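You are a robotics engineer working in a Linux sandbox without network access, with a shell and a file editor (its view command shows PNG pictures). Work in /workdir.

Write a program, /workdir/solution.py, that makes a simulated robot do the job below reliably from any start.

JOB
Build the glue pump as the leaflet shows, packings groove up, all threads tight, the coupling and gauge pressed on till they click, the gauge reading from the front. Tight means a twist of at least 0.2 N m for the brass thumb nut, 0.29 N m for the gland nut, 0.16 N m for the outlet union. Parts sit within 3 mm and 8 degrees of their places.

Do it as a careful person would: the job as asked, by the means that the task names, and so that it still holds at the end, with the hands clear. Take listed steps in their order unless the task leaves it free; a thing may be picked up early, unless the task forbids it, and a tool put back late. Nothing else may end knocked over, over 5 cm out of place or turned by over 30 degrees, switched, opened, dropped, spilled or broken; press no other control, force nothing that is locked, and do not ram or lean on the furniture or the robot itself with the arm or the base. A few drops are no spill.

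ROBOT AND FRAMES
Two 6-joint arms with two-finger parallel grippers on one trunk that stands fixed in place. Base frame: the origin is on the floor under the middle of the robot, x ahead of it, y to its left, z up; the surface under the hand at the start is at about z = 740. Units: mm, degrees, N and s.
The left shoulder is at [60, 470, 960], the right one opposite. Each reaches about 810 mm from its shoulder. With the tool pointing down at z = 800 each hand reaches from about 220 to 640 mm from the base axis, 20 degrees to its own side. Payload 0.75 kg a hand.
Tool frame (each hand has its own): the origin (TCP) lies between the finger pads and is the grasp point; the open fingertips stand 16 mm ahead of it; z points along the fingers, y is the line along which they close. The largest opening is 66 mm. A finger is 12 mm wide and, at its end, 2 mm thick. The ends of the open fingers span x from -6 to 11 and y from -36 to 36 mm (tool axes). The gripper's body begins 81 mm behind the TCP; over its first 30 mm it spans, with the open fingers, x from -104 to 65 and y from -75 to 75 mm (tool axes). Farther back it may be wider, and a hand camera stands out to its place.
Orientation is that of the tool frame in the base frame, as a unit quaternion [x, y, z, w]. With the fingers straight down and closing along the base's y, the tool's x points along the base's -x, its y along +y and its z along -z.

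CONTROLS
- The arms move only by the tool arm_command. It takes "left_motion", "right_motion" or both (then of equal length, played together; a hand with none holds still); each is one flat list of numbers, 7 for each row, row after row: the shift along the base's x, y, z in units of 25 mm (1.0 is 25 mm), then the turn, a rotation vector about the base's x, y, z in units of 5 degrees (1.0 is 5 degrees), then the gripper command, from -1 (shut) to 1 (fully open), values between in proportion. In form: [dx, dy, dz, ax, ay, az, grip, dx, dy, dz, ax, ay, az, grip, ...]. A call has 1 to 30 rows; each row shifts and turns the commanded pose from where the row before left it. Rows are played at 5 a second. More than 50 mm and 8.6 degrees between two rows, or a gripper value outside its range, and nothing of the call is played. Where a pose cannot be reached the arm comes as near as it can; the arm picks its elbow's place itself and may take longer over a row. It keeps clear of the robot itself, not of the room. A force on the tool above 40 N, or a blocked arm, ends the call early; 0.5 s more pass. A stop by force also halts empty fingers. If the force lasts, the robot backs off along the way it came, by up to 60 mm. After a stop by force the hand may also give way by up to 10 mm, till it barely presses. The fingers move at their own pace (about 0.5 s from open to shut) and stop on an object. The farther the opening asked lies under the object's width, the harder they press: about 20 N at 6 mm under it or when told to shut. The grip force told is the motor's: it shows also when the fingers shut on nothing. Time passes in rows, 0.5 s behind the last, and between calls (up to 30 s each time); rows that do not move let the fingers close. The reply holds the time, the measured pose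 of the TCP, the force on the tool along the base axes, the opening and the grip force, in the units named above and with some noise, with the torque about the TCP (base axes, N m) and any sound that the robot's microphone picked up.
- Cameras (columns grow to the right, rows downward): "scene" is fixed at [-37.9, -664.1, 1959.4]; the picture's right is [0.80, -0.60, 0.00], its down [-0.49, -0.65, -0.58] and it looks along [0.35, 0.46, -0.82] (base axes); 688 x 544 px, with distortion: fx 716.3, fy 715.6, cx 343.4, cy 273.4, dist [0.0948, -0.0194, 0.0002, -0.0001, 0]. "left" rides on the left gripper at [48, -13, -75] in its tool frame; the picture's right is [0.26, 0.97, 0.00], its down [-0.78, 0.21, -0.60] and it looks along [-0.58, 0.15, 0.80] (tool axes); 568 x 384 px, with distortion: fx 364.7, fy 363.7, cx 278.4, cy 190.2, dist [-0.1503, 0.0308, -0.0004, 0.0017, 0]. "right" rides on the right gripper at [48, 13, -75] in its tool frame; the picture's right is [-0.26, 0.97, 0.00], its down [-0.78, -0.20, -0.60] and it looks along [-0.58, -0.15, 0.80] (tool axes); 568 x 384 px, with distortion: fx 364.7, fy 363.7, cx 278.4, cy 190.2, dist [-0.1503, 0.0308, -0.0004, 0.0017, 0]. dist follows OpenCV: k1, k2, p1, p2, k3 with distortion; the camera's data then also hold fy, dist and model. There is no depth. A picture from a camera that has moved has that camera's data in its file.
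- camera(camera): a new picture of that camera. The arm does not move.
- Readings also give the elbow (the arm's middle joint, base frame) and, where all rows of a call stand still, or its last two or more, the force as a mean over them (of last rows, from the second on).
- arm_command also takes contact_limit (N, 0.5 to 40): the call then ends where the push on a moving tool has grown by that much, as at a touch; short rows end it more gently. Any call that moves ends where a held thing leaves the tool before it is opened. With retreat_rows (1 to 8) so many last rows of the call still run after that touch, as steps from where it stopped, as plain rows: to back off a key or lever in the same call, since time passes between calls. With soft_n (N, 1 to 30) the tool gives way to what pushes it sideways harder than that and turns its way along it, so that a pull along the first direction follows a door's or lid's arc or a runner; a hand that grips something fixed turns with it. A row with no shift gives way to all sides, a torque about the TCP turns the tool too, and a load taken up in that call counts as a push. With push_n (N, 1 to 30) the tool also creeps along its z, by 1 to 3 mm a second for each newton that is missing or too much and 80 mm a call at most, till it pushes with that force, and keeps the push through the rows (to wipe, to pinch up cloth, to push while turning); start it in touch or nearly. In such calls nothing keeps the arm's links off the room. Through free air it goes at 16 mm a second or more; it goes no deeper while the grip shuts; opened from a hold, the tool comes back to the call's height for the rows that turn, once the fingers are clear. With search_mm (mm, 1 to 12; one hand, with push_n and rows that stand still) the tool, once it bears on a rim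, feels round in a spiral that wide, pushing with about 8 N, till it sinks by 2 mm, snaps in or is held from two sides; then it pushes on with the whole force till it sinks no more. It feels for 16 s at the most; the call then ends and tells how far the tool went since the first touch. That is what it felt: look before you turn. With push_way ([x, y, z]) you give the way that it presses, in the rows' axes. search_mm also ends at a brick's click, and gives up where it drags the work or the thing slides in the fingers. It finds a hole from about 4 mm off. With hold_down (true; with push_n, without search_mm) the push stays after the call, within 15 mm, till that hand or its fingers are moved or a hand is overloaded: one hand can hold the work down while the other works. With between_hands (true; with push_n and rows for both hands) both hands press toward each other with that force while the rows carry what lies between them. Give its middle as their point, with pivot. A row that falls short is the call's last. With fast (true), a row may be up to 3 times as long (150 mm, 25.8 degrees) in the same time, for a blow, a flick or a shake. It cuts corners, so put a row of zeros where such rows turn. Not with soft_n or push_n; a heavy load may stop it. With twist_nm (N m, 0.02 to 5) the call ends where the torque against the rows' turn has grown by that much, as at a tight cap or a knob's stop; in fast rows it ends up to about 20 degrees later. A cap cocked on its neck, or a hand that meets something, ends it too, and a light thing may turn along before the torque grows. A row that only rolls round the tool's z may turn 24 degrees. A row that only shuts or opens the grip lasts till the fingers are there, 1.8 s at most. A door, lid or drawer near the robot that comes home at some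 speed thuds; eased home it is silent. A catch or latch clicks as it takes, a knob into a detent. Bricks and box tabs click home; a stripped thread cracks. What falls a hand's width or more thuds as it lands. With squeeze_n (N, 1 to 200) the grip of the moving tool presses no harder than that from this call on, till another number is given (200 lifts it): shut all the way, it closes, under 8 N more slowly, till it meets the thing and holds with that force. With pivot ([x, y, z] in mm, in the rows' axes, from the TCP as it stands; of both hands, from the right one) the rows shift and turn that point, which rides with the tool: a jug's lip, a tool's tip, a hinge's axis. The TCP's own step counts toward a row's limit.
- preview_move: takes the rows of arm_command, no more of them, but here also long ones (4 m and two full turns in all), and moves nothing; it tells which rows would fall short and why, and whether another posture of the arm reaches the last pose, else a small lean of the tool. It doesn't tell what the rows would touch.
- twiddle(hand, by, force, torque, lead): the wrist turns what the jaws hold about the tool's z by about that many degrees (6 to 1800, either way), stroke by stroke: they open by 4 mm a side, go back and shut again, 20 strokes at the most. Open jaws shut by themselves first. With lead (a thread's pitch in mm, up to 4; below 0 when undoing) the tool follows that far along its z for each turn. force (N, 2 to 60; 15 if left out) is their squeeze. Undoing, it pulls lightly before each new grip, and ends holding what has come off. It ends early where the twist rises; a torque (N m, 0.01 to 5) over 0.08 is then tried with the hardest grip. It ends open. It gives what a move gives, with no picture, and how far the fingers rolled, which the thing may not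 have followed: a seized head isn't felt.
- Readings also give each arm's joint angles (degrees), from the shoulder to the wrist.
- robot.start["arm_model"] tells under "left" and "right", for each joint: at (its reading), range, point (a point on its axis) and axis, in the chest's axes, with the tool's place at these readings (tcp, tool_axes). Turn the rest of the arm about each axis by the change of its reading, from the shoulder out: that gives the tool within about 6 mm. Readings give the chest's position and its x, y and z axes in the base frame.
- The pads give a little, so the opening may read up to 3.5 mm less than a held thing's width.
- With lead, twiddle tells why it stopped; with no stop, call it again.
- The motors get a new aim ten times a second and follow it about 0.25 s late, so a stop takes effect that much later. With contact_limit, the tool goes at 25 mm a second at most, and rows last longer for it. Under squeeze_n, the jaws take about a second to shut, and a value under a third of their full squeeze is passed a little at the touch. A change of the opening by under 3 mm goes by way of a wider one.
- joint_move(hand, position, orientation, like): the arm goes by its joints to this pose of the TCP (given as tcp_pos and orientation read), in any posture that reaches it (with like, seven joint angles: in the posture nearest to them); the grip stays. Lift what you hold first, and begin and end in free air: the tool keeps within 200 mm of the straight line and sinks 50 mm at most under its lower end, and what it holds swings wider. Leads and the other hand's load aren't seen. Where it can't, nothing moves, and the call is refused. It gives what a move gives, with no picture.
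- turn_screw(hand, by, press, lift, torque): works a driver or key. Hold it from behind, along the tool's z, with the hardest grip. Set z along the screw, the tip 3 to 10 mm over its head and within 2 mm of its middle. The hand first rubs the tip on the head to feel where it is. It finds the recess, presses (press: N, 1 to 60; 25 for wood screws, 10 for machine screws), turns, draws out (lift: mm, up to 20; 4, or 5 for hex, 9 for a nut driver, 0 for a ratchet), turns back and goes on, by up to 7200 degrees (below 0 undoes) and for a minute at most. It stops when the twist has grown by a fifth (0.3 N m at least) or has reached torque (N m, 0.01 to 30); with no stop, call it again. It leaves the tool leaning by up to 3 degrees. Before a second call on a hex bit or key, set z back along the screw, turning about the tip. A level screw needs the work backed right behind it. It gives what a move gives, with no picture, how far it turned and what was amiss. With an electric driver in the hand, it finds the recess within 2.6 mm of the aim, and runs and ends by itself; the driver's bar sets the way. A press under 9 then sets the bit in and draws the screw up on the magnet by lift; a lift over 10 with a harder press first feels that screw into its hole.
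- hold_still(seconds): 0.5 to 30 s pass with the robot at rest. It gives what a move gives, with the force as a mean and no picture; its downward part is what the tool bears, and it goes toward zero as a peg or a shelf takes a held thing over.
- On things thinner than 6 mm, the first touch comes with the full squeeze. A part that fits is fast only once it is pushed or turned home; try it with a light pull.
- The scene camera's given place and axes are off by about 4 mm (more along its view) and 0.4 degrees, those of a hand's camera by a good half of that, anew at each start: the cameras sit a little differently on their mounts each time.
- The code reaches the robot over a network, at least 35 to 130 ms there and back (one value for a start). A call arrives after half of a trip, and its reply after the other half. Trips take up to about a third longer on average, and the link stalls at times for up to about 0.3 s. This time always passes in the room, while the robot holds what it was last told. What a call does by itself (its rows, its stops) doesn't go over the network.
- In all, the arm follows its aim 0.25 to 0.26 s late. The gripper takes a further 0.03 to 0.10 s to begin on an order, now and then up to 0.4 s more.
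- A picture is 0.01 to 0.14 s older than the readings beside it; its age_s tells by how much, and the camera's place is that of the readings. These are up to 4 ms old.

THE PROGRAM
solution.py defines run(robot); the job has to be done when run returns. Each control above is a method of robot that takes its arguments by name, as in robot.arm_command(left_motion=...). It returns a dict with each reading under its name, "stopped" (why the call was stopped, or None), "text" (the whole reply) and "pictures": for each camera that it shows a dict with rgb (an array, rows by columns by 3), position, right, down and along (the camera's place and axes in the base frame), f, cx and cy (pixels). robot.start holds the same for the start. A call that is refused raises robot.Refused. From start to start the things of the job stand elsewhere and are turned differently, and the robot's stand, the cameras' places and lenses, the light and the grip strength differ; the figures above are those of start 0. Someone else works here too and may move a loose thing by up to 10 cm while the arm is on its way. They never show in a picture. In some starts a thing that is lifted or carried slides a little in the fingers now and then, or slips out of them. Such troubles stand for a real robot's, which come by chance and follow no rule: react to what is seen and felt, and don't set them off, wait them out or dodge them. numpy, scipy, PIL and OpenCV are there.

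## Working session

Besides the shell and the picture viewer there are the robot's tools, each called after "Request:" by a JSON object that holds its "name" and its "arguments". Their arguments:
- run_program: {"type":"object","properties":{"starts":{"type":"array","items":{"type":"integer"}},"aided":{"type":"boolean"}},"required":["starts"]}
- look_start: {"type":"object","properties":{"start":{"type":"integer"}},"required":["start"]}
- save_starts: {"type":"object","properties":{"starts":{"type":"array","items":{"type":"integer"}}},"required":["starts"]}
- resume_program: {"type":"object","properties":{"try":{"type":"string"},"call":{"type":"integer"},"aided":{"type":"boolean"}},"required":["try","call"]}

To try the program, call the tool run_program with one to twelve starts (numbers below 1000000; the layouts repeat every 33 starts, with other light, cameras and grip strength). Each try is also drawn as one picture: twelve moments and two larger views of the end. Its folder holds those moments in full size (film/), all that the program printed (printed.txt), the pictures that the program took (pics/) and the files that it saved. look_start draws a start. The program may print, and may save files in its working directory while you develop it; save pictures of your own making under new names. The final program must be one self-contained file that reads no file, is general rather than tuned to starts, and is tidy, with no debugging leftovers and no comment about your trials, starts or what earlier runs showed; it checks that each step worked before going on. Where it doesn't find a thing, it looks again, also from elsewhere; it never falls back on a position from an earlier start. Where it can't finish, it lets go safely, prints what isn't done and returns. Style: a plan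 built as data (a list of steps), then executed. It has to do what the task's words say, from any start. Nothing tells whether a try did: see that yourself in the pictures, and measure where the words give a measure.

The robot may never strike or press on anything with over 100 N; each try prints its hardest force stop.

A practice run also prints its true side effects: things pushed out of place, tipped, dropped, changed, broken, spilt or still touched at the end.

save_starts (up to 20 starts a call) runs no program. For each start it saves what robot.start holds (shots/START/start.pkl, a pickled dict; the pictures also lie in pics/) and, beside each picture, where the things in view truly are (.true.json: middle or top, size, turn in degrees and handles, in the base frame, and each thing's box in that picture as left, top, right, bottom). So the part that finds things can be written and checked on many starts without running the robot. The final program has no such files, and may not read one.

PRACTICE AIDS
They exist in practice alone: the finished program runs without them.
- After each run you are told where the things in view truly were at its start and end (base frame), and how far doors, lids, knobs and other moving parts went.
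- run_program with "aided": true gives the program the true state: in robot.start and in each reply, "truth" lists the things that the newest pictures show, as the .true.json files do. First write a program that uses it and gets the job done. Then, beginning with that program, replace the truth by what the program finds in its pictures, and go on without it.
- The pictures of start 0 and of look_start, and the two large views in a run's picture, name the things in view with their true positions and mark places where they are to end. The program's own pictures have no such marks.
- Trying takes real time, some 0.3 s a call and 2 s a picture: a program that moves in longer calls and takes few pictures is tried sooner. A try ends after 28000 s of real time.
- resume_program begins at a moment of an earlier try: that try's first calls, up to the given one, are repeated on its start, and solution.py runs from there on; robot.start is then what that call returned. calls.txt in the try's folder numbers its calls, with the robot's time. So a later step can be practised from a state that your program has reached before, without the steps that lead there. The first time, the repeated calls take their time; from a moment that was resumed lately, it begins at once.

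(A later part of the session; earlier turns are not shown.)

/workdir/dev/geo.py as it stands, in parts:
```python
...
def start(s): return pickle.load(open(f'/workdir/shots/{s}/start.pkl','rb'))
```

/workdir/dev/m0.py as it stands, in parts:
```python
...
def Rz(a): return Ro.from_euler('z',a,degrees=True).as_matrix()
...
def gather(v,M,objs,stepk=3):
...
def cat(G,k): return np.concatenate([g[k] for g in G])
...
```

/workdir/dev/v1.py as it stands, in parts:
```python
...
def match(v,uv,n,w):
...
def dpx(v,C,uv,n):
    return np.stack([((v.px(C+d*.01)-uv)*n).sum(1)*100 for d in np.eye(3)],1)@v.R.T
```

```bash
cd /workdir; cat > tmp/kfit.py <<'EOF'
import sys; sys.path.insert(0,'dev')
from m0 import *; from kin import *; from geo import start
from scipy.optimize import least_squares
V,M,O=pickle.load(open('tmp/BA.pkl','rb'))
st=start(0)
for h in('left','right'):
    K=Kin(st['arm_model'][h]); vs=[v for v in V if v.l['hand']==h]
    D=[]
    for v in vs:
        q=np.array(v.l['r'][h+'_joint angles'])[J6]; p,R,J=K.fk(q)
        G=gather(v,M,O); P,C,uv,n=[cat(G,k) for k in('P','C','uv','n')]
        d,wt=match(v,uv,n,1.5); Jp=dpx(v,C,uv,n); Jp=np.c_[-Jp,-np.cross(P-v.o,Jp)]; wt=wt/(1+(d/.5)**2)
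        H=(Jp*wt[:,None]).T@Jp/4
        if (wt*(abs(d)<.6)).mean()<.38: print('skip',v.l['tag']); continue
        D.append((q,np.linalg.cholesky(np.linalg.inv(np.linalg.inv(H)+np.diag([.1**2]*3+[.0005**2]*3))).T,v))
    def res(x,w=True,sag=True):
        out=[]
        for q,L,v in D:
            p,R,J=K.fk(q); dq=x[:6].copy()
            if sag: dq[1:3]+=x[16:18]*J[2,1:3]/500; dq[4]+=x[18]*J[2,4]/200
            p1,R1,_=K.fk(q+dq)
            o=p1+R1@(R.T@(v.o0-p)+x[6:9]); Rc=R1@Ro.from_rotvec(x[9:12],degrees=True).as_matrix()@R.T@v.R0
            Q=Rz(x[15]); o=Q@(o-[450,100,0])+[450,100,0]+x[12:15]; Rc=Q@Rc
            e=np.r_[v.o-o,Ro.from_matrix(v.R@Rc.T).as_rotvec()]
            out.append(L@e if w else np.r_[e[:3],np.degrees(e[3:])])
        return np.r_[np.concatenate(out),x[:6]/3,x[6:9]/2,x[9:12]/.4,x[12:15]/.2,x[15]/.03,x[16:]/1] if w else np.array(out)
    for sag in(False,True):
        r=least_squares(res,np.zeros(19),loss='cauchy',f_scale=2,kwargs=dict(sag=sag)); x=r.x
        print(h,r.cost,x); print(np.sqrt(np.diag(np.linalg.inv(r.jac.T@r.jac))))
        e=res(x,False,sag); print('median abs',np.median(abs(e),0))
    if h=='left':
      for d,ee in zip(D,e): print(d[2].l['tag'],d[0].round(),ee)
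EOF
python3 tmp/kfit.py
```

```text
skip gasket
skip cyl
skip cal
skip cage_hi
skip piston_hi
skip gasket_hi
skip gasket
skip cyl_hi
skip seat_hi
left 187.36439182001635 [ 0.65 -0.08  0.02 -1.38 -0.27  1.17  0.61  1.18  0.28  0.02  0.23 -0.07 -0.17  0.05  0.12  0.25  0.    0.    0.  ]
[0.03 0.03 0.03 0.01 0.02 0.4  0.12 0.35 0.16 0.02 0.01 0.4  0.19 0.17 0.19 0.03 1.   1.   1.  ]
median abs [0.39 0.23 0.27 0.04 0.08 0.02]
left 182.16438800220413 [ 0.65  0.02 -0.05 -1.38 -0.26  1.19  0.67  1.19  0.    0.02  0.22 -0.06 -0.19  0.06  0.04  0.25  0.06 -0.08  0.11]
[0.03 0.06 0.06 0.01 0.02 0.39 0.12 0.35 0.19 0.02 0.01 0.39 0.2  0.18 0.18 0.03 0.04 0.08 0.04]
median abs [0.32 0.23 0.26 0.04 0.06 0.02]
cage [ 19. -17. 162. -14.   2.  15.] [-0.32  0.2   0.36  0.23 -0.03  0.06]
piston [ -0.  -3. 136.  46.  29. -77.] [ 0.05 -0.34 -0.08  0.14  0.   -0.  ]
casting [ 6. 27. 99. -0. 23.  1.] [12.58 -0.99  2.23 -0.56  0.87 -2.62]
seat [ 17.  34.  90.  39.  42. -78.] [-0.4  -0.23 -0.04  0.07 -0.16  0.  ]
out [ 41.  33.  89.   8.  27. -13.] [-0.18 -0.43 -0.17  0.13 -0.07 -0.02]
post [ 51.  14. 103.   0.  31.   0.] [ 0.28  0.09  0.29 -0.01  0.11 -0.01]
nipple [ 54.  27. 100.  32.  28. -51.] [-0.14  0.02  0.34 -0.07  0.09  0.07]
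pocket [59. 30. 80. -8. 57. 31.] [ 0.36  0.18  0.22 -0.05  0.09 -0.02]
casting [10. 50. 46.  1. 94.  3.] [ 4.38 -0.87 -7.81 -1.13 -2.92 -1.28]
cal [ 46.  24.  74.  -4.  76. 104.] [ 0.44 -0.13  0.12  0.02  0.14  0.01]
cal [ 24.  20.  76.   5. 106. -87.] [ 0.34 -0.13  0.35  0.02  0.08  0.02]
cal [ 47.  23.  67.  -3.  92. 122.] [ 0.73 -0.29  0.12  0.04  0.14  0.05]
cal [ 30.  12.  87.   3.  83. -76.] [ 0.35  0.25 -0.38 -0.01  0.07 -0.02]
cal [ 26.  10.  88.   3.  86. -63.] [ 0.28  0.17 -0.06 -0.02  0.06  0.  ]
cal [46.  5. 88. -2. 90. 70.] [-0.03  0.01  0.35 -0.    0.02 -0.02]
cal [38.  6. 94.  2. 91.  0.] [ 0.16  0.42  0.19 -0.04  0.03 -0.03]
cal [ 52.  43.  26.  -4. 106. 109.] [ 0.59 -0.24  0.57  0.01  0.13  0.01]
cal [58. 16. 85. -2. 93. 81.] [ 0.27 -0.01  0.26 -0.02  0.08  0.  ]
cal [56.  8. 94. -1. 88. 50.] [ 0.05 -0.66 -0.21  0.06 -0.    0.06]
cal [ 47.  37.  37.  -0. 105.   9.] [ 0.47  0.15  0.27 -0.04  0.08 -0.01]
cal [ 34.  24.  62.   0.  86. -22.] [ 0.4   0.36  0.12  0.01  0.04 -0.01]
cal [ 26.   2.  98.   3.  88. -44.] [ 0.25  0.16 -0.03 -0.01  0.05 -0.03]
cal [ 14. -14. 109.   4.  98. -60.] [ 0.5  -0.43  0.17  0.04  0.04  0.01]
cal [  12.    4.   97.    2.   73. -113.] [ 0.24 -0.18  0.07  0.02  0.08  0.01]
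cal [ 36.  -6. 106.   3.  98.  -4.] [ 0.3   0.64 -0.06 -0.09  0.04 -0.04]
cal [ 34.  38.  37.   0. 126. 153.] [ 1.28 -0.69  0.98  0.02  0.13  0.05]
cal [ 46.  17.  71.  -1. 104.  48.] [ 0.27 -0.17  0.22  0.03  0.06  0.01]
cal [ 21.  -3. 102.   2.  76. -49.] [ 0.1   0.32  0.22  0.01  0.03 -0.01]
cal [ 11.  -3. 106.   2.  73. -68.] [ 0.26 -0.01 -0.28  0.02  0.03 -0.01]
cal [53.  7. 84. -2. 96. 62.] [ 0.02 -0.06  0.38 -0.02  0.05 -0.02]
cal [ 32.   2.  92.   4. 103. -32.] [ 0.45  0.14  0.03 -0.02  0.06  0.01]
cal [45. 15. 79. -0. 95. 37.] [0.35 0.18 0.16 0.01 0.06 0.02]
cal [ 23. -21. 115.   1.  76. -47.] [ 0.03  0.15 -0.33 -0.   -0.04 -0.01]
cal [56. 16. 72. -4. 84. 95.] [ 0.41  0.34  0.83 -0.07  0.11 -0.03]
cal [  20.   18.   68.    2.   96. -124.] [ 0.15  0.28 -0.1  -0.03  0.03 -0.03]
cal [ 48.  52.  17.  -2. 116. 145.] [-0.13 -0.09  0.88 -0.04  0.03  0.02]
cal [ 45.   1.  99.   3.  84. -45.] [ 0.62  0.54 -0.11 -0.1   0.08 -0.  ]
cal [ 35. -12. 106.   4.  99. -28.] [ 0.55  0.1  -0.03 -0.04  0.08 -0.01]
cal [ 48.  45.  28.  -5. 125. 130.] [ 0.05 -0.29  1.23 -0.07  0.05 -0.03]
cal [ 20.  -5. 110.   5.  77. -76.] [ 0.58 -0.19  0.14  0.01  0.08 -0.01]
cage [ 17.   9. 133.   0.  38.  -0.] [-0.24 -0.29  0.36  0.13 -0.04  0.03]
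piston [14. 19. 98.  0. 62. -0.] [-0.38 -0.29  0.61  0.13 -0.09 -0.04]
casting [ 5. 47. 61.  0. 57. -1.] [ 7.69 -5.71 -1.73 -0.61 -2.11 -0.93]
cyl [28. 30. 82.  0. 67. -0.] [-0.07 -0.28 -0.55  0.02 -0.06  0.08]
seat [28. 44. 72. -0. 48.  0.] [ 0.72  1.31 -0.49 -0.32 -0.03 -0.51]
foot_hi [51. 37. 56.  0. 70. -0.] [ 0.3  -0.15  0.05  0.    0.06  0.  ]
foot [51. 41. 59. -0. 65. -0.] [ 0.3  -0.16  0.93 -0.16  0.    0.05]
rest_hi [ 37.   2. 109.   0.  67.  -0.] [ 0.48 -0.35 -0.13 -0.04 -0.   -0.03]
rest [ 37.  14. 120.  -0.  44.   0.] [-0.41  0.21 -0.33 -0.01 -0.07 -0.07]
skip union
skip gauge
skip ring
right 78.09532344568797 [-0.54 -0.24  0.7   1.15 -0.44 -0.63  0.27  0.12  0.11  0.43 -0.28 -0.01  0.2   0.18  1.91  0.25  0.    0.    0.  ]
[0.06 0.07 0.06 0.03 0.03 0.39 0.29 0.56 0.36 0.04 0.04 0.39 0.27 0.23 0.52 0.04 1.   1.   1.  ]
median abs [0.21 0.35 0.39 0.1  0.07 0.05]
right 72.2048220521133 [-0.55 -0.38  0.67  1.14 -0.38 -0.68  0.14  0.11 -1.23  0.4  -0.09 -0.01  0.15  0.1   0.12  0.22 -0.05  0.02  0.28]
[0.06 0.17 0.12 0.03 0.03 0.39 0.27 0.58 0.37 0.04 0.05 0.39 0.23 0.19 0.22 0.04 0.15 0.21 0.09]
median abs [0.25 0.36 0.3  0.08 0.04 0.07]
```

```bash
cd /workdir; cat > tmp/lay.py <<'EOF'
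import json,glob,numpy as np,cv2
def things(s):
    T={}
    for f in sorted(glob.glob(f'shots/{s}/pics/*.true.json')):
        d=json.load(open(f)); d=d if isinstance(d,list) else d.get('things',d)
        for t in d:
            p=t.get('middle') or t.get('top'); T[(t['name'],round(p[0]),round(p[1]))]=t
    return T
if __name__=='__main__':
  ims=[]
  for s in range(33):
    T=things(s); im=np.full((330,190,3),255,np.uint8); k=.25
    def px(x,y): return (int((850-x)*k)+0,int((760-y)*k))[::-1]
    im=np.full((180,330,3),255,np.uint8)
    for (n,x,y),t in T.items():
        if 'foot' in n:
            a=np.radians(t['turn']); R=np.array([[np.cos(a),-np.sin(a)],[np.sin(a),np.cos(a)]])
            if s==0: print(t)
            sz=t['size']; P=np.array([[-1,-1],[1,-1],[1,1],[-1,1]])*np.array(sz[:2])/2@R.T+[x,y]
            cv2.fillPoly(im,[np.array([px(*p) for p in P])],(0,150,0))
            print(s,x,y,t['turn'],'L',round(np.hypot(x-60,y-470)),'R',round(np.hypot(x-60,y+470)))
        elif 'leaf' in n: cv2.circle(im,px(x,y),4,(255,0,0),1)
        else: cv2.circle(im,px(x,y),int(max(t['size'][:2])/2*k)+1,(0,0,0) if 'rest' in n else (0,0,255),-1)
    for y in(470,-470): cv2.circle(im,px(60,y),int(560*k),(180,180,180),1)
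    cv2.line(im,px(220,760),px(220,-560),(0,0,0),1); cv2.putText(im,str(s),(3,15),0,.5,(0,0,0)); cv2.rectangle(im,(0,0),(329,179),(0,0,0))
    ims.append(im)
  ims+=[ims[0]*0]*2
  cv2.imwrite('tmp/a.png',np.vstack([np.hstack(ims[i:i+5]) for i in range(0,35,5)]))
EOF
python3 -c "
import json;d=json.load(open('shots/0/pics/000_scene.true.json'));print(str(d)[:900])"; python3 tmp/lay.py
```

```text
{'time_s': 0.0, 'things': [{'name': 'pump foot', 'centre': [428.0, 12.0, 800.0], 'size': [244.0, 122.0, 121.0], 'yaw': 23.0, 'tilt': 0, 'foot_top_z': [740.0, 861.0], 'box': [302, 232, 379, 344]}, {'name': 'ceramic valve seat', 'centre': [567.0, 199.0, 748.0], 'size': [30.0, 30.0, 16.0], 'yaw': 9.0, 'tilt': 0, 'foot_top_z': [740.0, 756.0]}, {'name': 'large steel ball', 'centre': [553.0, 151.0, 749.0], 'size': [19.0, 19.0, 19.0], 'yaw': -56.0, 'tilt': 0, 'foot_top_z': [740.0, 759.0], 'box': [329, 211, 337, 220]}, {'name': 'brass ball cage', 'centre': [337.0, 386.0, 757.0], 'size': [37.0, 37.0, 34.0], 'yaw': -148.0, 'tilt': 0, 'foot_top_z': [740.0, 774.0], 'box': [181, 182, 201, 204]}, {'name': 'pump cylinder', 'centre': [493.0, 243.0, 778.0], 'size': [54.0, 54.0, 76.0], 'yaw': 50.0, 'tilt': 0, 'foot_top_z': [740.0, 816.0]}, {'name': 'orange gasket', 'centre': [502.0, 483.0, 744.0], 'size':Traceback (most recent call last):
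  File "/workdir/tmp/lay.py", line 12, in <module>
    T=things(s); im=np.full((330,190,3),255,np.uint8); k=.25
  File "/workdir/tmp/lay.py", line 7, in things
    p=t.get('middle') or t.get('top'); T[(t['name'],round(p[0]),round(p[1]))]=t
                                                          ~^^^
TypeError: 'NoneType' object is not subscriptable
```

```bash
cd /workdir; sed -i "s/t.get('middle') or t.get('top')/t['centre']/; s/t\['turn'\]/t['yaw']/g" tmp/lay.py; python3 tmp/lay.py | paste - - -
```

```text
{'name': 'pump foot', 'centre': [428.0, 12.0, 800.0], 'size': [244.0, 122.0, 121.0], 'yaw': 23.0, 'tilt': 0, 'foot_top_z': [740.0, 861.0], 'box': [302, 232, 379, 344]}	0 428 12 23.0 L 588 R 606	1 445 96 -94.0 L 537 R 685
2 431 133 -126.0 L 501 R 708	3 444 59 -73.0 L 562 R 654	4 434 169 -91.0 L 480 R 740
5 564 12 -87.0 L 681 R 697	6 451 67 158.0 L 562 R 664	7 414 86 -95.0 L 522 R 659
8 463 177 154.0 L 498 R 762	9 428 126 176.0 L 504 R 700	10 504 -30 -1.0 L 669 R 625
11 484 90 -75.0 L 569 R 702	12 419 135 -91.0 L 491 R 703	13 420 113 -102.0 L 507 R 685
14 552 1 -85.0 L 680 R 681	15 445 49 -99.0 L 570 R 646	16 488 -41 88.0 L 667 R 606
17 472 129 -90.0 L 535 R 727	18 422 96 90.0 L 520 R 672	19 397 100 -91.0 L 500 R 662
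20 444 71 -158.0 L 554 R 663	21 440 120 -178.0 L 517 R 702	22 435 108 -97.0 L 521 R 689
23 372 23 -86.0 L 545 R 583	24 512 101 -87.0 L 583 R 728	25 454 168 68.0 L 496 R 750
26 474 110 -74.0 L 549 R 713	27 373 111 -91.0 L 476 R 660	28 468 16 -86.0 L 610 R 635
29 414 76 20.0 L 530 R 651	30 448 75 18.0 L 554 R 669	31 482 14 -90.0 L 621 R 642
32 444 149 -100.0 L 500 R 728		
```

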